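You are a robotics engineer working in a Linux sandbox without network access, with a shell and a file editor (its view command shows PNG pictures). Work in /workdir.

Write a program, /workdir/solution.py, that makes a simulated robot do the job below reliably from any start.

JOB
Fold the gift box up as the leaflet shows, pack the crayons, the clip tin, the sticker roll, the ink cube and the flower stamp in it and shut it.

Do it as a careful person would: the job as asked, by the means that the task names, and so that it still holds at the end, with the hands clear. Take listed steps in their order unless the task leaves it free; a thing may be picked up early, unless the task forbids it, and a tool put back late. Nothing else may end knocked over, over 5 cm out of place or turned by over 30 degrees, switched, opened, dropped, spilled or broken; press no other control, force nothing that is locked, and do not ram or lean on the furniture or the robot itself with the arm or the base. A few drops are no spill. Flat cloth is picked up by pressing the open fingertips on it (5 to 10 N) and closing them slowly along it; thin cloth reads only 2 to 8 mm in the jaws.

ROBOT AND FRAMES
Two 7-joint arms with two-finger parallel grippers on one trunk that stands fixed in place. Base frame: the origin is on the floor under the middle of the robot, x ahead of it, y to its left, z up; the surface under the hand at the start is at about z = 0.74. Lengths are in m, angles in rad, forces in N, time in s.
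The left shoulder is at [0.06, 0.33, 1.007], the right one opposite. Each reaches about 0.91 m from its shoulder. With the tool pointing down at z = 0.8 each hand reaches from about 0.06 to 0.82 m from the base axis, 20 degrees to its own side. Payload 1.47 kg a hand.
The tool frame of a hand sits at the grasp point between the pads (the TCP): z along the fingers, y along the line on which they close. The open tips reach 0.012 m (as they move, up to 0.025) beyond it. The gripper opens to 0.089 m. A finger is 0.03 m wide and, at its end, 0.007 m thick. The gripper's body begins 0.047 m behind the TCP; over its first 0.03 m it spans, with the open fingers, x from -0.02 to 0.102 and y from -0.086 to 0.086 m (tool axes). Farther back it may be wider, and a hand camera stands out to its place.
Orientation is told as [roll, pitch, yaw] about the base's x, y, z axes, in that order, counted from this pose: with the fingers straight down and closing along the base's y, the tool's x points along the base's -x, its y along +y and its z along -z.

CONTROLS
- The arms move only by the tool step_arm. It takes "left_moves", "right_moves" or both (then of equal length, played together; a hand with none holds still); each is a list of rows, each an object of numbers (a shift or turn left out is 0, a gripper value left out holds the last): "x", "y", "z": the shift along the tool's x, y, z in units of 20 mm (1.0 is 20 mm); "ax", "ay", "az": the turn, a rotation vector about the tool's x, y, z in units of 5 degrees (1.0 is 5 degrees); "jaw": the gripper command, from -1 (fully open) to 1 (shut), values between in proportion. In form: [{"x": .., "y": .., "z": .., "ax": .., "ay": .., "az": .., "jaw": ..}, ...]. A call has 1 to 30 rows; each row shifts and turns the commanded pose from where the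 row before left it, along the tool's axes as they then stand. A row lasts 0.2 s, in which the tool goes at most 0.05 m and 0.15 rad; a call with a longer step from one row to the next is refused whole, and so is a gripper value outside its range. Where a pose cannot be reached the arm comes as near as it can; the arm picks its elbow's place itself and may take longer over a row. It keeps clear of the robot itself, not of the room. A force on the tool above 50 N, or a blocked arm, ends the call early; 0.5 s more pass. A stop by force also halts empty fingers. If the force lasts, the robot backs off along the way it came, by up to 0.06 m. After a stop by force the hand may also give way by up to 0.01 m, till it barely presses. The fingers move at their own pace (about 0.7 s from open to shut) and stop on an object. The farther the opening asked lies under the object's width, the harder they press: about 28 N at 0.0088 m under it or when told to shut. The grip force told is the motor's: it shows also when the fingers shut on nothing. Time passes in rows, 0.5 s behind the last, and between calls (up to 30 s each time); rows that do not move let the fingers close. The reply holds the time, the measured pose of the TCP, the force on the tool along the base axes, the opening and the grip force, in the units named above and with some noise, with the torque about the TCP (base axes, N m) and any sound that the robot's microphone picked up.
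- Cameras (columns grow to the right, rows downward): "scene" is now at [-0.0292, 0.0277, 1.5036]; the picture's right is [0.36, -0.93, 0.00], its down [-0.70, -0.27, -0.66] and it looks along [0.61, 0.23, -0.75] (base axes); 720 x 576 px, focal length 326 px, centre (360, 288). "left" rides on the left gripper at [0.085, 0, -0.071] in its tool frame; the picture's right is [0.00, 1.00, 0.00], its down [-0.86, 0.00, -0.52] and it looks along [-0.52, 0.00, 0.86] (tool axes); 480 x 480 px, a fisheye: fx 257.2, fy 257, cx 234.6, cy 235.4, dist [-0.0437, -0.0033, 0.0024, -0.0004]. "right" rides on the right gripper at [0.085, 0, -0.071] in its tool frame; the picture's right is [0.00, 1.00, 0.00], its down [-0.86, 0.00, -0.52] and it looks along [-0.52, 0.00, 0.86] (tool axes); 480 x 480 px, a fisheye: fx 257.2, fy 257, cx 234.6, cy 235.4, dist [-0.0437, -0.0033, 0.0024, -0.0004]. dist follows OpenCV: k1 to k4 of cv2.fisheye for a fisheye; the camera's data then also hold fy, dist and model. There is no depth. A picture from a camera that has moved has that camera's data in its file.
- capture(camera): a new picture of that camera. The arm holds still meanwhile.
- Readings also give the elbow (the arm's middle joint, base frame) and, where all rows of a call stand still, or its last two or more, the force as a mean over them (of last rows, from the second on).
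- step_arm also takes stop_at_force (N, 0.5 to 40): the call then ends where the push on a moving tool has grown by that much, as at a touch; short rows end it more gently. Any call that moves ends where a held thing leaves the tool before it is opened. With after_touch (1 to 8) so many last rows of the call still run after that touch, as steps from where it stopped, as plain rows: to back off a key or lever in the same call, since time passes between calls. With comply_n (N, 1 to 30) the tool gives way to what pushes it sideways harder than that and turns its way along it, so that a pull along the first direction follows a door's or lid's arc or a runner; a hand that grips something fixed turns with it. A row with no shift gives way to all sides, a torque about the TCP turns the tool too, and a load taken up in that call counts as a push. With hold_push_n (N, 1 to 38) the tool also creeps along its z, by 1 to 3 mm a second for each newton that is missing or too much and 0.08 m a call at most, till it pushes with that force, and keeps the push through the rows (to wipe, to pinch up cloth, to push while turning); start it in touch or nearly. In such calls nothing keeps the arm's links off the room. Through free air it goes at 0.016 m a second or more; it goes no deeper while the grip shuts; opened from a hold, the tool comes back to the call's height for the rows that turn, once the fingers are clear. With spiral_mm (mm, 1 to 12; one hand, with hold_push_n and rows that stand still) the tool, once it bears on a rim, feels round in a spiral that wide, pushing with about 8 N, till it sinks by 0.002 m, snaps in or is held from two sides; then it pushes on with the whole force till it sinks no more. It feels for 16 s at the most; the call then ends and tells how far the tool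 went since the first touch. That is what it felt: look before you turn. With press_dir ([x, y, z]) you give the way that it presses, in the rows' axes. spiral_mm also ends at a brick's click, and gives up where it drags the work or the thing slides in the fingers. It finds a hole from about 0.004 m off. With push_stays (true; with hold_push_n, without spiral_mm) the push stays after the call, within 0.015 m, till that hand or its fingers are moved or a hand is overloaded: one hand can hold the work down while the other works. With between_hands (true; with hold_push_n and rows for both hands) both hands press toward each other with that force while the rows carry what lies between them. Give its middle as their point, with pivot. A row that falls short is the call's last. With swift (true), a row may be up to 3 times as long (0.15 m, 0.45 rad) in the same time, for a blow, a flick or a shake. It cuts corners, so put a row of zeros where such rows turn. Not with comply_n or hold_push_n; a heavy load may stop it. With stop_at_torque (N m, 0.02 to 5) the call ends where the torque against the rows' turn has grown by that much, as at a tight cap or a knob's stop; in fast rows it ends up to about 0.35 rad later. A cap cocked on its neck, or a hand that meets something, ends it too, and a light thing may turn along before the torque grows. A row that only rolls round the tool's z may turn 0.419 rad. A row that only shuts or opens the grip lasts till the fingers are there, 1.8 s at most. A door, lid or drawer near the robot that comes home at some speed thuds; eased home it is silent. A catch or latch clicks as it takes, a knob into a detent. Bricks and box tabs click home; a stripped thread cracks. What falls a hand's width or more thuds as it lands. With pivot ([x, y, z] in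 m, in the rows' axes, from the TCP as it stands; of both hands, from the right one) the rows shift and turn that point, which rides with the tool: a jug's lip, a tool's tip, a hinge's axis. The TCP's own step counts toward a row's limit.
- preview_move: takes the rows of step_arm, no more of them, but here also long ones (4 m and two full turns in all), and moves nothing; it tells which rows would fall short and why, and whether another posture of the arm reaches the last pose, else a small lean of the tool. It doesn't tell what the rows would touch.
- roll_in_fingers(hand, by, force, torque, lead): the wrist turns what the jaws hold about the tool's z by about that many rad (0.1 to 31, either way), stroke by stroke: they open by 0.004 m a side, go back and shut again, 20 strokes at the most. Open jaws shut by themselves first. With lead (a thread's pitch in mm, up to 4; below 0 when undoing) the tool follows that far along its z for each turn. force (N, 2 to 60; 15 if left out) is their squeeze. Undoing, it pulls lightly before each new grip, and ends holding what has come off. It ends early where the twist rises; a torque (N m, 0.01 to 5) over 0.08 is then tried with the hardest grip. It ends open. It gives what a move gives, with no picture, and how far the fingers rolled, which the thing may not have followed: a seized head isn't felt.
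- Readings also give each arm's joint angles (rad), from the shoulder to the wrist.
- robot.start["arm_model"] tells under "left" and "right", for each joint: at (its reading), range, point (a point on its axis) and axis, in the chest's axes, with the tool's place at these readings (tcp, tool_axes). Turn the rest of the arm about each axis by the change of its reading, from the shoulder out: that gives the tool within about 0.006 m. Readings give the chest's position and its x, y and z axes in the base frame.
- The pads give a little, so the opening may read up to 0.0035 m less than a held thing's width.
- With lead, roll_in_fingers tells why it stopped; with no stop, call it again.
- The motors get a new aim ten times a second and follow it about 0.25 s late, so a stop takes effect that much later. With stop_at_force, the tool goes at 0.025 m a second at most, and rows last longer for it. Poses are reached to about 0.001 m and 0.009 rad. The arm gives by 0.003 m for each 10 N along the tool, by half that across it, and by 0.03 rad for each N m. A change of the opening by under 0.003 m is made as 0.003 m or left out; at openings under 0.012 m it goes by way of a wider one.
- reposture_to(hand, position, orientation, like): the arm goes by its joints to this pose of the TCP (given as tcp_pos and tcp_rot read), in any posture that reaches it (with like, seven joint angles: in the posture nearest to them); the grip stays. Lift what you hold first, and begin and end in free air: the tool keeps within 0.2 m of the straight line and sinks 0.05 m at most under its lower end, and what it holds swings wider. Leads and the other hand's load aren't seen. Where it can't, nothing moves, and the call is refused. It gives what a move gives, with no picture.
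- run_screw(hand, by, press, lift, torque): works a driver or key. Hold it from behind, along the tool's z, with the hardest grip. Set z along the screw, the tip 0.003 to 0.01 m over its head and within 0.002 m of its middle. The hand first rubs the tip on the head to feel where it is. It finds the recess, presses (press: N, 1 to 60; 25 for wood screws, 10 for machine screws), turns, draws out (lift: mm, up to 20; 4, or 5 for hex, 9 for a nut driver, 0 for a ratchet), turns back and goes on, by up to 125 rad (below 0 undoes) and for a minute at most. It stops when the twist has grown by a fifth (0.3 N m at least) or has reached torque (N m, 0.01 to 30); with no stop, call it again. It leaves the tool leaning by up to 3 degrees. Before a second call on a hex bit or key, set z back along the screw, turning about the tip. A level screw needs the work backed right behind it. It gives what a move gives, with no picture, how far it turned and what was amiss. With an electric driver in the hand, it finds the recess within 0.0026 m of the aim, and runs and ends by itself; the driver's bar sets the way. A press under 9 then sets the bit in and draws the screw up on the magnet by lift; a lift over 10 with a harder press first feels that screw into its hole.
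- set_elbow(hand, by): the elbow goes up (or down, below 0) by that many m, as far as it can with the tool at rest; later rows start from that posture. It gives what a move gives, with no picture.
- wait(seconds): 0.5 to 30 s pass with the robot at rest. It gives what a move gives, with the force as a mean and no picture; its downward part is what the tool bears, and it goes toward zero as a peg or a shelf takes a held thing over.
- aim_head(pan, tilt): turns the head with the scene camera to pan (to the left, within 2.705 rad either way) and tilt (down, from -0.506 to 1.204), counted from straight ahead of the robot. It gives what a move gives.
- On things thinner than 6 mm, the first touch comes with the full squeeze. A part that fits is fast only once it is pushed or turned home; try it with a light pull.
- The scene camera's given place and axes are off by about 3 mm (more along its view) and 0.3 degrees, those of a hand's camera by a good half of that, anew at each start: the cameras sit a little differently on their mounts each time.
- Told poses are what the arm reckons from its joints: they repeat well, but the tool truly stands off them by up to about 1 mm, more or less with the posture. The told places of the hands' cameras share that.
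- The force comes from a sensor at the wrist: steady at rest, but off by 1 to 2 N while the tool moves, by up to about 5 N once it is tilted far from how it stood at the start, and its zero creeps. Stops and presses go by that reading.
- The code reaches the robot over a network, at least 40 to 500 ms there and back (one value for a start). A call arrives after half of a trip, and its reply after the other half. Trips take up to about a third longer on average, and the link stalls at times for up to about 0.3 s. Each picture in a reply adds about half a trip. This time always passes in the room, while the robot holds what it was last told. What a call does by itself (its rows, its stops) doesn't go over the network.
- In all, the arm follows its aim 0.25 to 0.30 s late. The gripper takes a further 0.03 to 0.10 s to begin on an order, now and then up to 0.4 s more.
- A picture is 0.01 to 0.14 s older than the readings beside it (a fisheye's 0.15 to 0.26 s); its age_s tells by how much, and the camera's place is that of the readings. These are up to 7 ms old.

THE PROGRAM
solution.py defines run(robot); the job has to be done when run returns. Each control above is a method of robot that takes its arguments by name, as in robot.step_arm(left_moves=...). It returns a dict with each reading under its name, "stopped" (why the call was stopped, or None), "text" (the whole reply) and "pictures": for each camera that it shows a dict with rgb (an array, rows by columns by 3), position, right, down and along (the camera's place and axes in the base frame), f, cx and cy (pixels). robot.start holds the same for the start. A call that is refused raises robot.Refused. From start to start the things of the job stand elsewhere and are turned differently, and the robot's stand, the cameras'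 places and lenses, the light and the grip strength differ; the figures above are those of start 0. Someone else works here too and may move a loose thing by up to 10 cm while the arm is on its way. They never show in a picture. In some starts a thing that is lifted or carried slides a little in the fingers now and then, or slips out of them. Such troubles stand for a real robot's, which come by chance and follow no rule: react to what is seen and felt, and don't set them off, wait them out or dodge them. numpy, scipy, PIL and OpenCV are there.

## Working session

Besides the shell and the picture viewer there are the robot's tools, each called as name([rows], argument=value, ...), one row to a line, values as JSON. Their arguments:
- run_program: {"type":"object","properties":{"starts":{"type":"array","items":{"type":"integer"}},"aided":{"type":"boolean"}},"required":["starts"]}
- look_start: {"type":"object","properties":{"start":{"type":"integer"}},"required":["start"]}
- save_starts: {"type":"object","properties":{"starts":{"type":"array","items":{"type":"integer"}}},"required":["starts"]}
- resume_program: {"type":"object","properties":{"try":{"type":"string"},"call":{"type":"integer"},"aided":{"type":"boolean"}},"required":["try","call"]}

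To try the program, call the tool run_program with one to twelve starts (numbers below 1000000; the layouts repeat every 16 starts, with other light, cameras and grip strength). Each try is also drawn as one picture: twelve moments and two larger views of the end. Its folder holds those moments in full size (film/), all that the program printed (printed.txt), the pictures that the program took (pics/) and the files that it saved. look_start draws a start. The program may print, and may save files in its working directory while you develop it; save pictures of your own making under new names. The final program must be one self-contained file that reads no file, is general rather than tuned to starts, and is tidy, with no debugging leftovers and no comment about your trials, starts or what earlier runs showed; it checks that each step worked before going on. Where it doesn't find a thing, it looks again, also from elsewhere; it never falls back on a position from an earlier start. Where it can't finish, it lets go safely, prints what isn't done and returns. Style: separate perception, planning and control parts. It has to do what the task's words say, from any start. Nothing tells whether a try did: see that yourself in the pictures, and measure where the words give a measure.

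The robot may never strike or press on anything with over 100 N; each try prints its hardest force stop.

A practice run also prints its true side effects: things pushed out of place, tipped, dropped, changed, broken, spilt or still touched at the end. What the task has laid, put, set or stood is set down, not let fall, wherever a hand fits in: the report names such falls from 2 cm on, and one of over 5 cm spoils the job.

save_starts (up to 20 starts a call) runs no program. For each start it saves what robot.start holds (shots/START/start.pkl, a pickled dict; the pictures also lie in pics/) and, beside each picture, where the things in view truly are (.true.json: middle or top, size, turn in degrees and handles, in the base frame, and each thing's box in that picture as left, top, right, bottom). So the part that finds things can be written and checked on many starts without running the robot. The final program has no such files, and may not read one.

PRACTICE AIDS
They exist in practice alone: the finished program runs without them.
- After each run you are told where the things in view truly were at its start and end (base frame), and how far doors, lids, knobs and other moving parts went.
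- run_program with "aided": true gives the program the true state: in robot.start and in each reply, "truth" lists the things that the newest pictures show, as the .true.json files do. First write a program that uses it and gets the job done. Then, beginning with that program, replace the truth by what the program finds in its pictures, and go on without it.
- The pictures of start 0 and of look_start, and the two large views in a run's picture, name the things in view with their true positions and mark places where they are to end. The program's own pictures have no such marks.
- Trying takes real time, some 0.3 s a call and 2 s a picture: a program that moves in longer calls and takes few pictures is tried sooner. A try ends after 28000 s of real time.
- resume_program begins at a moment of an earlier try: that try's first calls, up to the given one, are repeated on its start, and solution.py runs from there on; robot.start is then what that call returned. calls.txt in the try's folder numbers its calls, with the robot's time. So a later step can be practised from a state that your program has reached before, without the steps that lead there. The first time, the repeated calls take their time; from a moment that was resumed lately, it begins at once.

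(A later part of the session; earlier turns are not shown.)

```bash
cd /workdir; ls; ls src tmp; wc -l src/*.py; cat build.sh
```

```text
build.sh
core.py
e1.py
e10.py
e11.py
e12.py
e13.py
e14.py
e15.py
e16.py
e2.py
e3.py
e4.py
e5.py
e6.py
e7.py
e8.py
e9.py
kin.py
last.sh
lib0.py
mk.sh
pics
pr.sh
runs
shots
solution.py
src
start0
steps.py
tmp
tools_sheet.py
src:
dbg.py
exp.py
p0_geometry.py
p1_see.py
p2_plan.py
p3_hands.py
p4_steps.py
p5_pack.py
p6_run.py

tmp:
a.png
b.png
data.pkl
ed.py
fit.py
fit2.py
lay.py
rect.py
rows.pkl
s.png
sh.py
sheetpk.py
t1.py
t2.py
t3.py
t4.py
t5.py
t6.py
t7.py
t8.py
tv.py
   92 src/dbg.py
   18 src/exp.py
  212 src/p0_geometry.py
  297 src/p1_see.py
  143 src/p2_plan.py
  192 src/p3_hands.py
  450 src/p4_steps.py
  153 src/p5_pack.py
   28 src/p6_run.py
 1585 total
#!/bin/bash
# ./build.sh final | ./build.sh [truth=0/1] [stop_at] [resume glob]
cd /workdir; cat src/p[0-6]_*.py > solution.py
if [ "$1" != final ]; then printf '\nUSE_TRUTH=%s; STOP_AT=%s; RESUME="%s"\n' "${1:-0}" "${2:-99}" "${3:-*}" >> solution.py; cat src/dbg.py >> solution.py; [ -f src/exp.py ] && cat src/exp.py >> solution.py; fi
python3 -m pyflakes solution.py 2>/dev/null | head; python3 -c "compile(open('/workdir/solution.py').read(),'s','exec')"
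```

```bash
cd /workdir; cat src/p0_geometry.py src/p3_hands.py
```

```text
"""Fold the gift box, pack the five things in it and shut it.

Parts: geometry, perception, planning, control (the hands, then the steps of the job), run.
Lengths are in mm, angles in degrees, forces in N. The table frame is the base frame lifted to
the table top. The box frame lies under the middle of the box's floor, with u toward the lid,
v to the left and z up.
"""
import functools
import itertools
import re
from collections import namedtuple

import cv2
import numpy as np
from scipy import ndimage
from scipy.optimize import least_squares
from scipy.spatial.transform import Rotation

# ======================================================================================
# Geometry
# ======================================================================================

U, V, Z = np.eye(3)
TABLE_TOP = np.array([0.0, 0.0, 740.0])
TOOL_DOWN = np.diag([-1.0, 1.0, -1.0])
SIDE = {"left": 1, "right": -1}
OTHER = {"left": "right", "right": "left"}

CARD = 2.8
SKIN = CARD / 2
HALF_DEPTH, HALF_WIDTH = 71.6, 91.6
WALL, EAR_HINGE = 42.9, 68.3
LID_LENGTH, LID_HALF_WIDTH = 132.5, 87.7
FRONT_HINGE = -U * HALF_DEPTH + Z * SKIN
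BACK_HINGE = U * HALF_DEPTH + Z * SKIN


class Failed(Exception):
    """A step did not work."""


def vec(*values):
    return np.array(values, float)


def sind(angle):
    return np.sin(np.radians(angle))


def cosd(angle):
    return np.cos(np.radians(angle))


def wrap(angle, period=360):
    return (angle + period / 2) % period - period / 2


def turn(axis, angle):
    return Rotation.from_rotvec(axis * np.radians(angle)).as_matrix()


def ori(yaw=0.0, roll=0.0, pitch=0.0):
    """Tool axes: turned by yaw, then leaned; roll points the fingers to +v, pitch to -u."""
    return turn(V, pitch) @ turn(U, roll) @ turn(Z, yaw) @ TOOL_DOWN


def polar(hinge, out, angle, along, off=0.0):
    """Point of a panel that lay toward `out` and is raised by `angle`, `off` from its middle."""
    return (hinge + (out * cosd(angle) + Z * sind(angle)) * along
            + (Z * cosd(angle) - out * sind(angle)) * off)


def placed(points, place):
    """Box-frame points in the table frame, for a box at (x, y, yaw) or an array of such."""
    x, y, yaw = (np.asarray(place, float)[..., i, None] for i in range(3))
    u, v, z = np.asarray(points, float).T
    c, s = cosd(yaw), sind(yaw)
    return np.stack([x + c * u - s * v, y + s * u + c * v, z + 0 * x], -1)


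def near(place, other, shift, twist):
    return np.hypot(*(place - other)[:2]) < shift and abs(place[2] - other[2]) < twist


# A panel's corners are those of the flat blank; the edge from the last to the first is its hinge.
Panel = namedtuple("Panel", "parent out corners")


def blank_panels():
    def across(*half):
        return [(u, -v) for u, v in half] + list(half[::-1])

    panels = {
        "floor": Panel(None, U, across((-71.6, 91.6), (71.6, 91.6))),
        "front": Panel("floor", -U, across((-71.6, 91.5), (-114.8, 91.5))),
        "rim": Panel("front", -U, across((-114.8, 88.3), (-121.3, 88.3))),
        "inner": Panel("rim", -U, across((-121.3, 88.3), (-163, 86), (-163, 66), (-166, 64),
                                         (-166, 35), (-163, 33))),
        "back": Panel("floor", U, across((71.6, 91.5), (114.5, 91.5))),
        "lid": Panel("back", U, across((114.5, 87.7), (243, 87.7), (247, 81))),
        "tuck": Panel("lid", U, across((247, 81), (282, 70))),
    }
    for hand, s in SIDE.items():
        for name, parent, out, corners in (
            (" side", "floor", V * s, [(-68.3, 91.6), (-68.3, 134.5), (68.3, 134.5), (68.3, 91.6)]),
            (" front ear", hand + " side", -U,
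             [(-68.3, 94.5), (-124.5, 94.5), (-124.5, 122.5), (-103, 132.5), (-68.3, 132.5)]),
            (" back ear", hand + " side", U,
             [(68.3, 94.5), (118.5, 94.5), (118.5, 122.5), (98, 132.5), (68.3, 132.5)]),
            (" wing", "lid", V * s, [(120, 87.7), (126, 100), (139, 111), (158, 122), (226, 122), (238, 87.7)]),
        ):
            panels[hand + name] = Panel(parent, out, [(u, v * s) for u, v in corners])
    return panels


PANELS = blank_panels()


def rim_points(panel, spacing=5.0):
    """Points along a flat panel's edges, the outward direction at each, and which lie on its hinge."""
    corners = np.c_[panel.corners, np.full(len(panel.corners), SKIN)]
    ends = np.roll(corners, -1, axis=0)
    sense = np.sign(np.cross(corners, ends)[:, 2].sum())
    points, outs, hinge = [], [], []
    for k, (a, b) in enumerate(zip(corners, ends)):
        length = np.linalg.norm(b - a)
        count = max(1, round(length / spacing))
        points += [a + (b - a) * (i + 0.5) / count for i in range(count)]
        outs += [np.cross(b - a, Z) * sense / length] * count
        hinge += [k == len(corners) - 1] * count
    return np.array(points), np.array(outs), np.array(hinge)


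RIMS = {name: rim_points(panel) for name, panel in PANELS.items()}


def panel_frames(folds):
    """(rotation, shift) that takes each panel from the flat blank to the box frame."""
    frames = {"floor": (np.eye(3), np.zeros(3))}
    for name, panel in PANELS.items():
        if panel.parent:
            rotation, shift = frames[panel.parent]
            hinge = vec(*panel.corners[0], SKIN)
            fold = turn(np.cross(panel.out, Z), folds.get(name, 0.0))
            frames[name] = rotation @ fold, rotation @ (hinge - fold @ hinge) + shift
    return frames


class Box:
    """What is known of the box: its place (x, y, yaw), the angle of each fold, and how well seen."""

    def __init__(self, place, folds=()):
        self.place, self.folds, self.support = vec(*place), dict(folds), {}

    def angle(self, name):
        return self.folds.get(name, 0.0)

    def with_folds(self, folds):
        return Box(self.place, {**self.folds, **folds})

    def points(self, flat_points=None):
        """Table-frame places of points given per panel on the flat blank; by default all edges."""
        frames = panel_frames(self.folds)
        flat_points = flat_points or {name: rim[0] for name, rim in RIMS.items()}
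        return placed(np.vstack([p @ frames[n][0].T + frames[n][1] for n, p in flat_points.items()]), self.place)


# The things in packing order. `coloured` is how far the colour reaches down from the top, and
# `symmetry` the turn after which a thing is the same to grip.
Thing = namedtuple("Thing", "length width height coloured round symmetry")
THINGS = {
    "crayons": Thing(70, 38, 18, 18, False, 180),
    "clip tin": Thing(46, 46, 18, 16, True, 15),
    "sticker roll": Thing(40, 40, 19, 14, True, 15),
    "ink cube": Thing(34, 34, 19, 10, False, 90),
    "flower stamp": Thing(32, 32, 20, 16, False, 90),
}


def footprint(thing, yaw):
    """Points round a thing's outline, from its middle."""
    rays = np.c_[cosd(np.arange(0, 360, 7.5)), sind(np.arange(0, 360, 7.5))]
    rays = rays if thing.round else rays / np.abs(rays).max(1, keepdims=True)
    return np.c_[rays * [thing.length / 2, thing.width / 2], np.zeros(len(rays))] @ turn(Z, yaw).T


class Pose(namedtuple("Pose", "tip axes opening", defaults=(None, None))):
    """The point midway between the fingertips, the tool's axes and the opening; None keeps the last."""

    def shifted(self, by):
        return self._replace(tip=self.tip + by)

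    def backed(self, distance):
        return self.shifted(-self.axes[:, 2] * distance)

    def opened(self, opening):
        return self._replace(opening=opening)

    def swung(self, rotation, centre):
        return Pose(rotation @ (self.tip - centre) + centre, rotation @ self.axes, self.opening)


def pad_at(point, axes, opening, facing):
    """The pose that puts the tip of the pad which looks toward `facing` at `point`."""
    across = axes[:, 1] * (1 if axes[:, 1] @ facing < 0 else -1)
    return Pose(point - across * opening / 2, axes, opening)


def tip_drop(axes, opening=0.0):
    """How far the fingertips' lowest corner lies under their middle."""
    return abs(axes[2, 0]) * 15.6 + abs(axes[2, 1]) * (4.6 + opening / 2)


# ======================================================================================
# Control: the hands
# ======================================================================================

OPEN = 89.0
ROWS_PER_CALL = 30
JOINT_GIVE = np.diag([0.5, 0.9, 1.9, 1.0, 2.2, 1.4, 1.0])
TOOL_GIVE = np.diag([0.18, 0.18, 0.25])
YAW_FROM = {"left": -35, "right": -315}


def finger_length(opening):
    """From the TCP to the fingertips, which swing forward as the jaws shut."""
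    swing = np.linspace(48.7, 0, 50)
    gap = 2 * (9 + 35.465 * cosd(swing) - 42.039 * sind(swing))
    return np.interp(opening, gap, 35.465 * sind(swing) + 42.039 * cosd(swing)) - 30.039


def tcp(pose):
    return pose.backed(finger_length(pose.opening)).tip


def attitude(hand, axes):
    """The tool's lean about x and y, and its yaw as counted within that wrist's range."""
    axis = np.cross(-Z, axes[:, 2])
    lean = axis * np.degrees(np.arctan2(np.linalg.norm(axis), -axes[2, 2])) / max(np.linalg.norm(axis), 1e-12)
    upright = turn(lean, -1) @ axes @ TOOL_DOWN
    yaw = np.degrees(np.arctan2(upright[1, 0], upright[0, 0]))
    return vec(*lean[:2], (yaw - YAW_FROM[hand]) % 360 + YAW_FROM[hand])


def between(hand, a, b, share):
    x, y, yaw = attitude(hand, a.axes) * (1 - share) + attitude(hand, b.axes) * share
    return Pose(a.tip * (1 - share) + b.tip * share, turn(vec(x, y, 0), 1) @ ori(yaw),
                a.opening if a.opening == b.opening else a.opening * (1 - share) + b.opening * share)


def row(a, b):
    """The row of step_arm that leads from one pose to the next."""
    shift, swing = a.axes.T @ (tcp(b) - tcp(a)), Rotation.from_matrix(a.axes.T @ b.axes).as_rotvec()
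    values = dict(zip(("x", "y", "z", "ax", "ay", "az"), np.r_[shift / 20, np.degrees(swing) / 5].round(6).tolist()))
    return values if a.opening == b.opening else {**values, "jaw": float(np.clip(1 - 2 * b.opening / OPEN, -1, 1))}


class Hands:
    """Both arms. Poses and forces are given in the frame at `place`, which is the box's once it is known."""

    def __init__(self, robot):
        self.robot, self.reading, self.model = robot, robot.start, robot.start.get("arm_model")
        self.place, self.clicks = np.zeros(3), 0
        self.aims = {hand: self._measured(hand, self.opening(hand)) for hand in SIDE}

    def call(self, control, **arguments):
        reply = getattr(self.robot, control)(**arguments)
        self.clicks += sum(line.count("click") for line in re.findall(r"heard:.*", reply["text"]))
        if "left_tcp_pos" in reply:
            self.reading = reply
        return reply

    def picture(self, camera):
        return self.call("capture", camera=camera)["pictures"][camera]

    def _measured(self, hand, opening):
        axes = Rotation.from_euler("xyz", self.reading[hand + "_tcp_rot"]).as_matrix() @ TOOL_DOWN
        point = np.array(self.reading[hand + "_tcp_pos"]) * 1000 - TABLE_TOP
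        return Pose(point + axes[:, 2] * finger_length(opening), axes, opening)

    def _local(self, pose):
        return pose.shifted(-vec(*self.place[:2], 0)).swung(turn(Z, -self.place[2]), 0)

    def aim(self, hand):
        return self._local(self.aims[hand])

    def pose(self, hand):
        return self._local(self._measured(hand, self.aims[hand].opening))

    def force(self, hand):
        return turn(Z, -self.place[2]) @ self.reading[hand + "_ft_force"]

    def opening(self, hand):
        return self.reading[hand + "_opening"] * 1000

    def give(self, hand):
        """How far the fingertips yield to a force, as a matrix in mm per N."""
        model, rotation, shift, joints = self.model[hand], np.eye(3), np.zeros(3), []
        changes = np.subtract(self.reading[hand + "_joint angles"], model["at"])
        for point, axis, change in zip(model["point"], model["axis"], changes):
            point, axis = rotation @ point + shift, rotation @ axis
            joints.append((point, axis))
            swing = turn(axis, np.degrees(change))
            rotation, shift = swing @ rotation, swing @ (shift - point) + point
        tool = rotation @ np.transpose(model["tool_axes"])
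        tip = rotation @ model["tcp"] + shift + tool[:, 2] * finger_length(0) / 1000
        levers = np.transpose([np.cross(axis, tip - point) for point, axis in joints])
        frame = turn(Z, self.place[2])
        return frame.T @ (levers @ JOINT_GIVE @ levers.T + tool @ TOOL_GIVE @ tool.T) @ frame

    def _complete(self, hand, path, count, ease):
        """The path in the table frame, from the present aim on, with nothing left out."""
        poses = [self.aim(hand)]
        for pose in path + path[-1:] * (count - len(path)):
            poses.append(Pose(*(old if new is None else new for old, new in zip(poses[-1], pose))))
        if ease:
            back = poses[-2].tip - poses[-1].tip
            poses[-1:-1] = [poses[-1].shifted(back * min(share, gap / max(np.linalg.norm(back), 1e-6)))
                            for gap, share in ((25, 0.6), (11, 0.35), (4, 0.15), (1.5, 0.05))]
        return [self.aims[hand]] + [p.swung(turn(Z, self.place[2]), 0).shifted(vec(*self.place[:2], 0))
                                    for p in poses[1:]]

    def go(self, step=40, swing=8.0, still=0, ease=False, touch=None, **paths):
        """Move the named hands together, each through a pose or a list of poses.

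        A row goes at most `step` mm and `swing` degrees; `still` rows of rest follow; `ease` slows
        down toward the end. With `touch` the move ends at that force; the result tells if it did.
        """
        paths = {hand: path if isinstance(path, list) else [path] for hand, path in paths.items()}
        count = max(map(len, paths.values()))
        paths = {hand: self._complete(hand, path, count, ease) for hand, path in paths.items()}
        frames = []
        for legs in zip(*(zip(path, path[1:]) for path in paths.values())):
            rows = 1
            for hand, (a, b) in zip(paths, legs):
                change = np.abs(attitude(hand, b.axes) - attitude(hand, a.axes))
                angle = np.linalg.norm(change) + 0.3 * min(change[2], np.linalg.norm(change[:2]))
                rows = max(rows, int(np.ceil(max(np.linalg.norm(tcp(b) - tcp(a)) / step, angle / swing) - 1e-6)))
            frames += [{hand: between(hand, a, b, k / rows) for hand, (a, b) in zip(paths, legs)}
                       for k in range(1, rows + 1)]
        return self._play(frames + frames[-1:] * still, {"stop_at_force": touch} if touch else {})

    def _play(self, frames, options):
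        while frames:
            batch = frames[:ROWS_PER_CALL]
            moves = {hand + "_moves": [row(a[hand], b[hand]) for a, b in zip([self.aims] + batch, batch)]
                     for hand in batch[0]}
            reply = self.call("step_arm", **moves, **options)
            stop, wanted = reply["stopped"] or "", dict(self.aims)
            done = int(re.search(r"row (\d+)", stop).group(1)) if re.search(r"row \d", stop) else len(batch)
            self.aims.update(batch[done - 1])
            if stop or "out of reach" in reply["text"]:
                self.aims = {hand: self._measured(hand, self.aims[hand].opening) for hand in SIDE}
            if "out of reach" in reply["text"]:
                raise Failed("a pose is out of reach")
            if "as much as was asked" in stop:
                return True
            if stop and "left the tool" not in stop:
                raise Failed(stop)
            frames = [{**wanted, **frame} for frame in frames[done - 1:]] if stop else frames[done:]
            if stop:
                self.aims = {hand: aim.opened(aim.opening + 1e-6) for hand, aim in self.aims.items()}
        return False

    def reposture(self, hand, joints):
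        self.call("reposture_to", hand=hand, position=list(self.reading[hand + "_tcp_pos"]),
                  orientation=list(self.reading[hand + "_tcp_rot"]), like=joints)
        self.aims[hand] = self._measured(hand, self.aims[hand].opening)

    def press(self, force, **poses):
        """Come down on these poses and press there."""
        self.go(**{hand: pose.shifted(Z) for hand, pose in poses.items()}, ease=True)
        self.go(**{hand: [pose, pose.shifted(-self.give(hand) @ Z * force)] for hand, pose in poses.items()},
                step=3, still=1)

    def bear(self, hand, force):
        """Add a downward push to what the hand holds."""
        self.go(**{hand: self.aim(hand).shifted(-self.give(hand) @ Z * force)}, step=3)

    def lift(self, *hands, by=Z * 70):
        """Take the push off first, so that nothing is dragged, and then rise."""
        self.go(**{hand: [Pose(self.pose(hand).tip + shift) for shift in (0, Z * 12, by)] for hand in hands}, step=25)

    def seek(self, hand, direction, force, zero):
        """Creep along `direction` until the hand pushes with this force; `zero` is the reading when free."""
        for _ in range(8):
            push = (zero - self.force(hand)) @ direction
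            if 0.7 * force - 0.3 < push < 1.1 * force + 1.5:
                return
            shift = self.give(hand) @ direction * (force - push) if push > 0.6 else direction * 1.2
            self.go(**{hand: self.aim(hand).shifted(shift)}, still=2)
        raise Failed(f"the {hand} hand feels nothing to push on")

    def expect_grip(self, hand, least, most, what):
        if not least <= self.opening(hand) <= most:
            raise Failed(f"the {hand} hand has not got hold of {what}")

    def let_go(self):
        """Loosen both grips and draw the fingers back."""
        for hand in SIDE:
            pose = self.pose(hand)
            if pose.tip[2] < 230:
                loose = pose.opened(max(pose.opening, min(self.opening(hand) + 12, OPEN)))
                self.go(**{hand: [pose, loose, loose, loose.backed(60)]}, step=15)
```

```bash
cd /workdir; cat src/p4_steps.py
```

```text
# ======================================================================================
# Control: the steps of the job
# ======================================================================================

HOME = {"left": Pose(vec(390, 400, 380), ori(15), OPEN), "right": Pose(vec(390, -280, 380), ori(), OPEN)}
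ELBOW_OUT = {"left": [1.0, -0.7, -0.8, 2.0, -0.5, 1.7, -2.6], "right": [1.3, -0.7, -0.8, 2.05, -0.45, 1.6, -2.5]}
HEAD_AIMS = ((0.2, 0.95), (0.35, 0.85), (0.05, 1.05))
PARKED = Pose(vec(-20, 230, 150), ori(0, -10))
FROM_SIDE = Pose(vec(0, -150, 200), ori(0, 20), OPEN)
FROM_TOP = Pose(vec(45, -52, 195), ori(-90, 20), OPEN)
FROM_BEHIND = Pose(vec(40, -90, 220), ori(-170, 15), OPEN)
FROM_FRONT = Pose(vec(-50, -120, 180), ori(-30, 15), OPEN)
LID_HINGE = BACK_HINGE + Z * WALL


class Work:
    """The hands, and what has been seen of the table, the box and the things."""

    def __init__(self, robot):
        self.hands, self.mount = Hands(robot), np.zeros(6)
        self.scene = self.table = self.box = self.goal = None
        self.things = {}

    def believe(self, box):
        self.box, self.hands.place = box, box.place

    def view(self, pose=None):
        """A picture from the right hand, which first goes to the pose if there is one."""
        if pose is not None:
            self.hands.go(right=pose, still=1)
        return View(self.hands.picture("right"), self.mount)

    def look(self, poses, folds=(), calibrate=False):
        """See where the box stands and measure the folds, which are given with their expected angles."""
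        views = [self.view(pose) for pose in poses]
        for another in (FROM_FRONT, FROM_SIDE.shifted(Z * 50), None):
            box = measure_box(views, self.box.with_folds(dict(folds)), list(folds), self.mount if calibrate else None)
            if box:
                return self.believe(box)
            if another:
                views.append(self.view(another))
        raise Failed("the box is not to be seen")

    def unfolded(self, least, *names):
        return [name for name in names if self.box.angle(name) < least]


# ---- Laying the blank where both hands can work on it ----

def survey(work):
    """With the arms out of the way, map the table and find the blank."""
    hands = work.hands
    hands.place = np.zeros(3)
    hands.go(**HOME)
    for hand, joints in ELBOW_OUT.items():
        hands.reposture(hand, joints)
    for pan, tilt in HEAD_AIMS:
        hands.call("aim_head", pan=pan, tilt=tilt)
        work.scene = View(hands.picture("scene"))
        work.table = TableMap(work.scene)
        box = find_blank(work.scene, work.table)
        if box:
            work.goal = choose_place(work.table)
            found = {name: find_thing(work.scene, name, vec(450, -100), 330, work.table) for name in THINGS}
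            work.things = {name: place for name, (place, score) in found.items() if score > 0.35}
            return work.believe(box)
    raise Failed("the flat box is not to be seen")


def slide(hands, grips, route):
    """Press on both side flaps and slide the blank, a little too far as it lags behind the fingers."""
    hands.press(11, **grips)
    start, paths, last = {hand: hands.aim(hand) for hand in SIDE}, {hand: [] for hand in SIDE}, np.zeros(3)
    for place in route:
        move = turn(Z, -hands.place[2]) @ (place - hands.place) * [1.2, 1.2, 1.35]
        count = int(np.linalg.norm((move - last) / [12, 12, 3.5])) + 1
        for u, v, yaw in np.linspace(last, move, count + 1)[1:]:
            for hand, grip in grips.items():
                paths[hand].append(start[hand].shifted(turn(Z, yaw) @ grip.tip - grip.tip + vec(u, v, 0)))
        last = move
    hands.go(**paths, still=1)
    hands.lift(*SIDE)


def lay_out(work):
    hands = work.hands
    survey(work)
    for _ in range(5):
        route = slide_route(work.table, work.box.place, work.goal)
        grips = slide_grips([work.box.place] + route)
        hands.go(**{hand: grip.shifted(Z * 70) for hand, grip in grips.items()}, still=1)
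        seen = fit_box([work.view()], work.box, mount=work.mount.copy())
        if seen.support["all"] < 0.6 or np.linalg.norm(seen.place - work.box.place) > 15:
            survey(work)
            continue
        if not near(work.box.place, work.goal, 20, 6):
            slide(hands, grips, route)
            work.believe(Box(work.goal))
        hands.go(left=PARKED)
        work.look([FROM_BEHIND, FROM_TOP, FROM_SIDE], calibrate=True)
        if near(work.box.place, work.goal, 30, 10):
            return
    raise Failed("the flat box does not slide to where it can be folded")


# ---- Side walls and ears ----

RIGHT_HINGE = -V * HALF_WIDTH + Z * SKIN


def pin(hands, hand, v, lean, **other):
    """Hold the card down with shut fingers, while the other hand goes to its pose."""
    axes = ori(0, -lean * SIDE[hand])
    pose = Pose(vec(0, v * SIDE[hand], CARD + tip_drop(axes)), axes, 0)
    hands.go(**{hand: pose.shifted(Z * 65)}, **other)
    hands.press(20, **{hand: pose})


def crease_right(hands):
    """With the right flap held down, push on the blank's far edge and raise all the rest by it."""
    def edge(angle):
        return polar(RIGHT_HINGE, V, angle, 2 * HALF_WIDTH + WALL, -1.0)

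    def carried(angle, push):
        return Pose(start + edge(angle) - edge(0) - give @ polar(0, V, angle, push))

    beside = pad_at(vec(0, 141, 2), ori(0, -4), OPEN, -V)
    pin(hands, "right", 116, 25, left=beside.shifted(Z * 48))
    hands.go(left=beside, ease=True, still=2)
    zero, give = hands.force("left"), hands.give("left")
    hands.seek("left", -Z, 1.5, zero)
    touching = hands.aim("left").shifted(V * (HALF_WIDTH + WALL - 141))
    hands.go(left=[touching, touching.shifted(-give @ V * 3)], step=3, still=2)
    hands.seek("left", -V, 6, zero)
    start = hands.pose("left").tip
    hands.go(left=[carried(a, 6) for a in (1, 2.5, 4.5, 7.5, 11, *np.linspace(15, 48, 8))]
             + [carried(a, 5) for a in (42, 36, 30, 24, 19)] + [carried(16, 0), carried(16, -20)], step=20)


def crease_left(hands, goal):
    """Scoop up the raised left flap, pinch it and fold it up while drawing the blank to the goal."""
    def scoop(angle, along, opening=OPEN):
        return pad_at(polar(RIGHT_HINGE, V, angle, along, -SKIN), ori(0, -40), opening, -V)

    def pinched(angle):
        return Pose(polar(RIGHT_HINGE, V, angle, 202), ori(0, angle - 90), 0)

    hands.go(left=[scoop(15, 255), scoop(9, 250), scoop(1.35, 245)], ease=True)
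    hands.go(left=[scoop(*p) for p in ((1.45, 227), (2, 218), (5, 214), (10, 211), (16, 207))]
             + [scoop(a, 202) for a in (22, 29, 36, 43, 50)] + [scoop(50, 202, 45), scoop(50, 202, 15), pinched(50)],
             step=20, still=2)
    hands.expect_grip("left", 1.2, 6, "the left flap")
    hands.go(left=[pinched(a) for a in (55, 60, 65, 70, 65, 60, 55, 50)])
    hands.lift("right", by=vec(0, -25, 70))
    move = turn(Z, -hands.place[2]) @ (goal - hands.place) + V * 11
    path = []
    for share in np.linspace(0, 1, 13)[1:]:
        angle, hinge = 50 + 45 * share, polar(RIGHT_HINGE, V, 50.3 - 50 * share, 2 * HALF_WIDTH)
        pose = Pose(polar(hinge, V, angle, 18.8), ori(0, angle - 90))
        path.append(pose.swung(turn(Z, move[2] * share), 0).shifted(move * [share, share, 0]))
    hands.go(left=path)
    hands.place = goal
    tip = hands.aim("left").tip
    hands.go(left=[Pose(tip + V * 5, ori(0, -10)), Pose(tip + vec(0, 8, 5), ori(0, -20), 45), Pose(vec(0, 125, 75))],
             step=15)


def crease_sides(work):
    """Bend both side flaps off the table, so that a finger gets under them."""
    crease_right(work.hands)
    crease_left(work.hands, work.goal)
    work.box.place = work.goal
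    work.hands.go(left=PARKED)
    work.look([FROM_TOP, FROM_SIDE], {"left side": 46, "right side": 25})
    if work.unfolded(14, "left side", "right side"):
        raise Failed("the side flaps stay flat")


def fold_side(hands, hand, rest):
    """Push a side wall over as far as it goes, so that it springs back to upright."""
    out = V * SIDE[hand]
    hinge = out * HALF_WIDTH + Z * SKIN

    def finger(angle):
        if angle < 60:
            edge = polar(hinge, out, angle, WALL, -SKIN)
            return edge + out * 4 - Z * min(edge[2] - 3, 11)
        return polar(hinge, out, angle, np.interp(angle, (100, 130), (33, 38)), -SKIN) + out * 4 - Z * 2.3

    pin(hands, OTHER[hand], 40, 15, **{hand: Pose(out * 160 + Z * 80, ori(0, -30 * SIDE[hand]), 0)})
    hands.go(**{hand: [Pose(out * 150 + Z * 45), Pose(finger(rest - 10) + out * 8)]}, ease=True)
    give = hands.give(hand)
    pushes = [(a, 2) for a in np.arange(rest, 136, 7)] + [(140, 6), (143, 10), (146, 14), (149, 18), (152, 20), (153, 21)]
    hands.go(**{hand: [Pose(finger(a) + give @ (polar(0, out, a, 0, push) - out * 3 * (a < 60))) for a, push in pushes]},
             still=6)
    hands.go(**{hand: [Pose(finger(140)), Pose(finger(95) + Z * 15), Pose(out * 125 + Z * 70)]})
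    hands.lift(OTHER[hand], by=Z * 80)


def ears(*hands):
    return [f"{hand} {end} ear" for hand in hands for end in ("front", "back")]


def fold_sides(work):
    for hand in ("right", "left"):
        if work.unfolded(76, hand + " side"):
            fold_side(work.hands, hand, np.clip(work.box.angle(hand + " side"), 20, 45))
    work.hands.go(left=PARKED)
    work.look([FROM_TOP, FROM_SIDE], {"left side": 82, "right side": 82, **dict.fromkeys(ears(*SIDE), -31)})
    if work.unfolded(76, "left side", "right side"):
        raise Failed("a side wall does not stay up")


def crimp_ear(hands, hand, end, gap):
    """Sweep an ear round with one finger and squeeze it against its wall, so that it stays square."""
    out, ahead = V * SIDE[hand], U * end
    hinge = out * HALF_WIDTH + ahead * EAR_HINGE

    def sweep(angle, opening=None, height=7):
        along, back = ahead * cosd(angle) - out * sind(angle), out * cosd(angle) + ahead * sind(angle)
        point = (hinge + along * np.interp(angle, (25, 80, 110, 160), (46, 33, 33, 38))
                 + back * (SKIN + 15.3 * abs(back[0])) + out * 8 * np.clip(3 * back @ out, 0, 1)
                 + Z * (height + np.interp(angle, (20, 70), (1.5, 3))))
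        axes = ori(0, -SIDE[hand] * np.interp(angle, (20, 70), (10, 0)))
        return pad_at(point, axes, opening or np.interp(angle, (30, 80), (0, 44)), out)

    def squeeze(opening):
        return pad_at(hinge - ahead * 22 + out * SKIN + Z * 11, ori(), opening, -out)

    hands.go(**{hand: [sweep(-65, height=65), sweep(-65)]}, ease=True)
    hands.go(**{hand: [sweep(a) for a in (*range(-55, 16, 10), *range(25, 116, 15))]
                + [sweep(128, 36), squeeze(27), squeeze(gap)]}, step=25, still=2)
    hands.go(**{hand: [squeeze(27), sweep(125), sweep(105), sweep(85), sweep(75, 44), sweep(75, 44, 70)]}, step=25)


def crimp_ears(work, hand):
    for name, end, gap in zip(ears(hand), (-1, 1), (17, 13)):
        if work.unfolded(77, name):
            crimp_ear(work.hands, hand, end, gap if work.box.angle(name) < 40 else gap - 3)


def fold_left_ears(work):
    hands = work.hands
    pin(hands, "right", 40, 15, left=Pose(vec(-60, 150, 90), ori(0, -10), 0))
    crimp_ears(work, "left")
    hands.lift("right", by=Z * 80)
    hands.go(left=[hands.aim("left").shifted(Z * 30), PARKED])
    work.look([FROM_TOP, FROM_SIDE], {"left side": 82, **dict.fromkeys(ears("left"), 86)})
    if work.unfolded(77, *ears("left")):
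        raise Failed("a left ear does not stay in")


def hold_left_wall(work):
    hands, grip = work.hands, Pose(vec(10, HALF_WIDTH, 16), ori(180), 36)
    if hands.aim("left").tip[2] > 50:
        hands.go(left=[grip.shifted(vec(0, 50, 100)), grip.shifted(Z * 55)])
        hands.go(left=grip, ease=True)
        hands.go(left=[grip.opened(18), grip.opened(0)], still=2)
        work.box.folds["left side"] = 90
    hands.expect_grip("left", 1.2, 6, "the left wall")


def fold_right_ears(work):
    hold_left_wall(work)
    work.look([FROM_SIDE])
    crimp_ears(work, "right")
    work.hands.go(right=work.hands.aim("right").shifted(Z * 30))
    work.look([FROM_FRONT, FROM_SIDE], {"right side": 82, **dict.fromkeys(ears("right"), 85)})
    if work.unfolded(77, *ears("right")):
        raise Failed("a right ear does not stay in")


# ---- Front wall ----

RIM_HINGE = FRONT_HINGE + Z * 43.2


def raise_front(hands):
    """Tip the box back to get a finger under the front panel, and push that upright."""
    def behind(edge, lean, overlap):
        axes = ori(90, 24, -lean)
        return Pose(edge + axes[:, 2] * overlap - axes[:, 1] * np.sign(axes[0, 1]) * 7.5, axes, 0)

    def edge(angle):
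        return polar(FRONT_HINGE, -U, angle, 91.4, -SKIN)

    def tipped(pose, angle):
        return pose.swung(turn(V, angle), U * HALF_DEPTH)

    held, under = hands.aim("left"), behind(turn(V, 12) @ (edge(0) - U * HALF_DEPTH) + vec(HALF_DEPTH, 0, -5), 28, 16)
    hands.go(right=Pose(vec(-60, -110, 130), ori(90), 0))
    hands.go(left=tipped(held, 12), right=under.shifted(vec(-22, 0, 45)))
    hands.go(right=[under.shifted(-U * 22), under], step=20, ease=True)
    hands.go(left=[tipped(held, a) for a in (9, 6, 3, 0)] + [held.shifted(-Z * 1.5)],
             right=[behind(edge(a) + U * min(6, a / 10), np.interp(a, (45, 84), (28, 0)), np.interp(a, (45, 90), (16, 9)))
                    for a in (29, 30, 32, 35, 42, 49, 56, 63, 70, 77, 84, 90)], step=20, still=1)


def roll_over(hands):
    """Push the top of the front panel over the ears, then draw it down against the wall with the far finger."""
    def over(angle, opening=0):
        point = polar(RIM_HINGE, -U, 90 + angle, 41, -SKIN) + U * np.interp(angle, (0, 15, 70), (6, 10, 3))
        return Pose(point - U * (opening / 2 + 7.5) + Z * 6.1 * min(1, angle / 40), ori(90, 24), opening)

    def astride(angle, along):
        hinge = polar(RIM_HINGE, -U, 90 + min(angle - 12, 98), 6.5)
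        point, roll = polar(hinge, -U, 90 + angle, along, -SKIN), np.interp(angle, (90, 135), (24, 14))
        return pad_at(point + U + Z * 15 * sind(roll), ori(90, roll), point[0] + 73, -U)

    def squeeze(height, pitch, opening):
        point = vec(opening - 72 - (43 - height) * sind(max(pitch, 0)), 0, height + 3.6)
        return pad_at(point, ori(90, 14, pitch), opening, -U)

    hands.go(right=[over(a) for a in (7, 14, 21, 28, 28, 38, 48, 58, 68)] + [over(72, 20), over(76, 40), over(84, 40)],
             step=15, still=1)
    hands.go(right=[astride(*p) for p in ((95, 33), (105, 34), (115, 35), (125, 37), (135, 39), (145, 41), (152, 43))],
             step=15, still=1)
    hands.go(right=squeeze(6, 8, 31), step=5, swing=2.3)
    hands.go(right=[squeeze(*p) for p in ((7, 8, 26), (8, 8, 22), (9, 5, 19), (10, 3, 16), (11, 1, 13), (11, 0, 10),
                                          (11, -1, 7), (9, 1, 7))], still=2)
    hands.expect_grip("right", 8, 15, "the doubled front wall")


def latch_front(hands):
    """Press on the wall's top and ease the squeeze, until its tabs click into their slots."""
    held, squeezed, clicks = hands.aim("left"), hands.aim("right"), hands.clicks
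    top = Pose(vec(-67, 58, 47.5 + tip_drop(ori(180, -30)) - 1), ori(180, -30), 0)
    hands.bear("right", 8)
    hands.go(left=[held.opened(30), held.opened(30).shifted(Z * 60), top.shifted(vec(0, 15, 30))])
    hands.press(12, left=top)
    for opening in (14, 18, 24):
        hands.go(right=squeezed.opened(opening), still=3)
        if hands.clicks - clicks >= 2:
            break
        hands.go(right=squeezed, still=2)
    hands.bear("left", 8)
    hands.go(right=[squeezed.opened(30)] * 3 + [squeezed.opened(30).backed(65)])
    hands.lift("left", by=vec(0, 40, 60))
    if hands.clicks - clicks < 2:
        raise Failed("the tabs do not click into their slots")


def fold_front(work):
    hands = work.hands
    hold_left_wall(work)
    raise_front(hands)
    roll_over(hands)
    latch_front(hands)
    hands.go(left=PARKED._replace(axes=ori(200, -15)), right=FROM_SIDE)
    work.box.folds.update({**dict.fromkeys(["left side", "right side", *ears(*SIDE)], 89), "rim": 85, "inner": 95})
    work.look([FROM_SIDE, FROM_TOP], {"front": 89})
    if work.unfolded(84, "front"):
        raise Failed("the front wall does not stay up")


# ---- Back wall, wings and tuck ----

def raise_lid(hands):
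    """Hold the front wall, tip the box forward to get a finger under the right wing, and push the lid upright."""
    def under(corner, overlap):
        axes = ori(-90, 40)
        point = corner + axes[:, 2] * overlap / sind(40) - axes[:, 0] * np.sign(axes[1, 0]) * 15
        return pad_at(point, axes, OPEN, -U)

    def corner(angle):
        return polar(BACK_HINGE, U, angle, 125, -SKIN) - V * 122

    def tipped(pose, angle):
        return pose.swung(turn(V, -angle), -U * 73)

    grip = Pose(vec(-68.35, 48, 19), ori(-90, -22), 40)
    hands.go(left=grip.backed(75), right=FROM_SIDE._replace(axes=ori(-90, 30)).shifted(U * 80))
    hands.go(left=grip, ease=True)
    hands.go(left=[grip.opened(22), grip.opened(0)], still=2)
    hands.expect_grip("left", 7, 13, "the front wall")
    grip, raised = grip.opened(0), turn(V, -12) @ (corner(0) + U * 73) - vec(73, 0, 14)
    hands.go(left=tipped(grip, 12), right=under(raised, -15))
    hands.go(right=under(raised, 9), step=15, still=1)
    hands.go(left=[tipped(grip, a) for a in (9, 6, 3, 0)] + [grip.shifted(-Z * 1.5)],
             right=[under(corner(a), np.interp(a, (24, 60), (10, 15)))
                    for a in (24, 25, 27, 31, 37, 44, 51, 58, 65, 72, 79, 85, 90)], step=20, still=1)


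def wing_pose(hand, angle, opening=0, forward=0.0, outward=31):
    """Fingers on a wing of the upright lid, with the wing folded by `angle`."""
    side, swing = SIDE[hand], turn(Z, angle * SIDE[hand])
    point = LID_HINGE + V * side * LID_HALF_WIDTH + Z * 96 + swing @ (V * side * outward - U * forward)
    return Pose(point, swing @ ori(90 * side, -20 * side), opening)


def tuck_pose(hand, opening=0, back=90.0, lean=0.0):
    """Fingers on the tuck, with back wall and lid in line at the angle `back`."""
    hinge = polar(BACK_HINGE, U, back, WALL + LID_LENGTH) + V * 50 * SIDE[hand]
    return Pose(polar(hinge, U, 90 + lean, 12), turn(V, -lean) @ ori(-90 * SIDE[hand], -22 * SIDE[hand]), opening)


def take_tuck(hands, hand, via):
    hands.go(**{hand: via + [tuck_pose(hand, 50).backed(50)]})
    hands.go(**{hand: [tuck_pose(hand, opening) for opening in (50, 14, 0)]}, step=20, still=2)
    hands.expect_grip(hand, 1.2, 6, "the tuck")
    hands.bear(hand, 5)


def fold_wing(hands, hand):
    """Twist the pinched wing forward, then squeeze it against the lid so that it stays square."""
    side = SIDE[hand]

    def astride(angle, opening=None):
        swing, half = turn(Z, (angle / 2 - 90) * side), 90 - angle / 2
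        point = LID_HINGE + V * side * LID_HALF_WIDTH + Z * 94 + swing @ V * side * (14 - 25 * cosd(half))
        return Pose(point, swing @ ori(90, -20 * side), 50 * sind(half) + CARD * cosd(half) if opening is None else opening)

    hands.expect_grip(hand, 1.2, 6, f"the {hand} wing")
    hands.go(**{hand: [wing_pose(hand, a) for a in (*np.linspace(0, 125, 9)[1:], 125, *np.linspace(125, 70, 6))]}, still=1)
    loose, round_it = wing_pose(hand, 70, 26), astride(60, 76)
    hands.go(**{hand: [loose, loose.backed(42), loose.backed(42).shifted(V * side * 45),
                       round_it.shifted(vec(20, 62 * side, 40)), round_it.shifted(vec(40, 28 * side, 0))]})
    hands.go(**{hand: round_it}, step=20, still=1)
    hands.go(**{hand: [astride(a) for a in (65, 80, 95, 110, 125, 140, 152)] + [astride(170, 0)]}, step=15, still=3)
    hands.expect_grip(hand, 4.2, 10, f"the folded {hand} wing")
    hands.go(**{hand: [astride(140), astride(110), astride(85), astride(80, 60),
                       astride(80, 60).shifted(vec(0, 25 * side, 36))]}, step=20, still=1)


def fold_lid(work):
    """Raise the back wall and fold wings and tuck, while one hand or the other holds the lid upright."""
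    hands = work.hands
    raise_lid(hands)
    hands.go(right=[wing_pose("right", 0, OPEN, 43), wing_pose("right", 0, 40, 18.6, 0), wing_pose("right", 0, 14, 5, 0),
                    wing_pose("right", 0, outward=0)], step=20, still=2)
    hands.expect_grip("right", 1.2, 6, "the lid")
    hands.bear("right", 5)
    loose = hands.pose("left").opened(36)
    take_tuck(hands, "left", [loose, loose.backed(75), Pose(vec(-40, 130, 210), ori(270, -22), 50)])
    hands.go(right=[wing_pose("right", 0, opening, outward=outward) for opening, outward in ((0, 0), (20, 0), (20, 31), (0, 31))],
             step=20, still=2)
    fold_wing(hands, "right")
    take_tuck(hands, "right", [Pose(vec(60, -115, 225), ori(90, 22), 50)])
    hands.go(left=[tuck_pose("left"), tuck_pose("left", 30), tuck_pose("left", 30).backed(50),
                   Pose(vec(50, 135, 250), ori(180, -20), 40), wing_pose("left", 0, 40).backed(60)])
    hands.go(left=[wing_pose("left", 0, opening) for opening in (40, 14, 0)], step=20, still=2)
    fold_wing(hands, "left")
    hands.go(left=Pose(vec(-20, 240, 250), ori(160, -15), 26))
    hands.go(right=[tuck_pose("right", 0, 90 - 50 * share, 55 * share) for share in np.linspace(0.1, 1, 10)], still=1)
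    hands.go(right=[tuck_pose("right", 0, 40 + 5 * share, 55 - 40 * share) for share in np.linspace(0.25, 1, 4)]
             + [tuck_pose("right", 30, 45, 15), tuck_pose("right", 30, 45, 15).backed(60)], still=1)
    work.look([FROM_SIDE, FROM_FRONT], {"back": 41, "tuck": 54, "left wing": 92, "right wing": 92})
    if work.unfolded(25, "back", "tuck") or work.unfolded(80, "left wing", "right wing"):
        raise Failed("the lid's folds do not stay")
```

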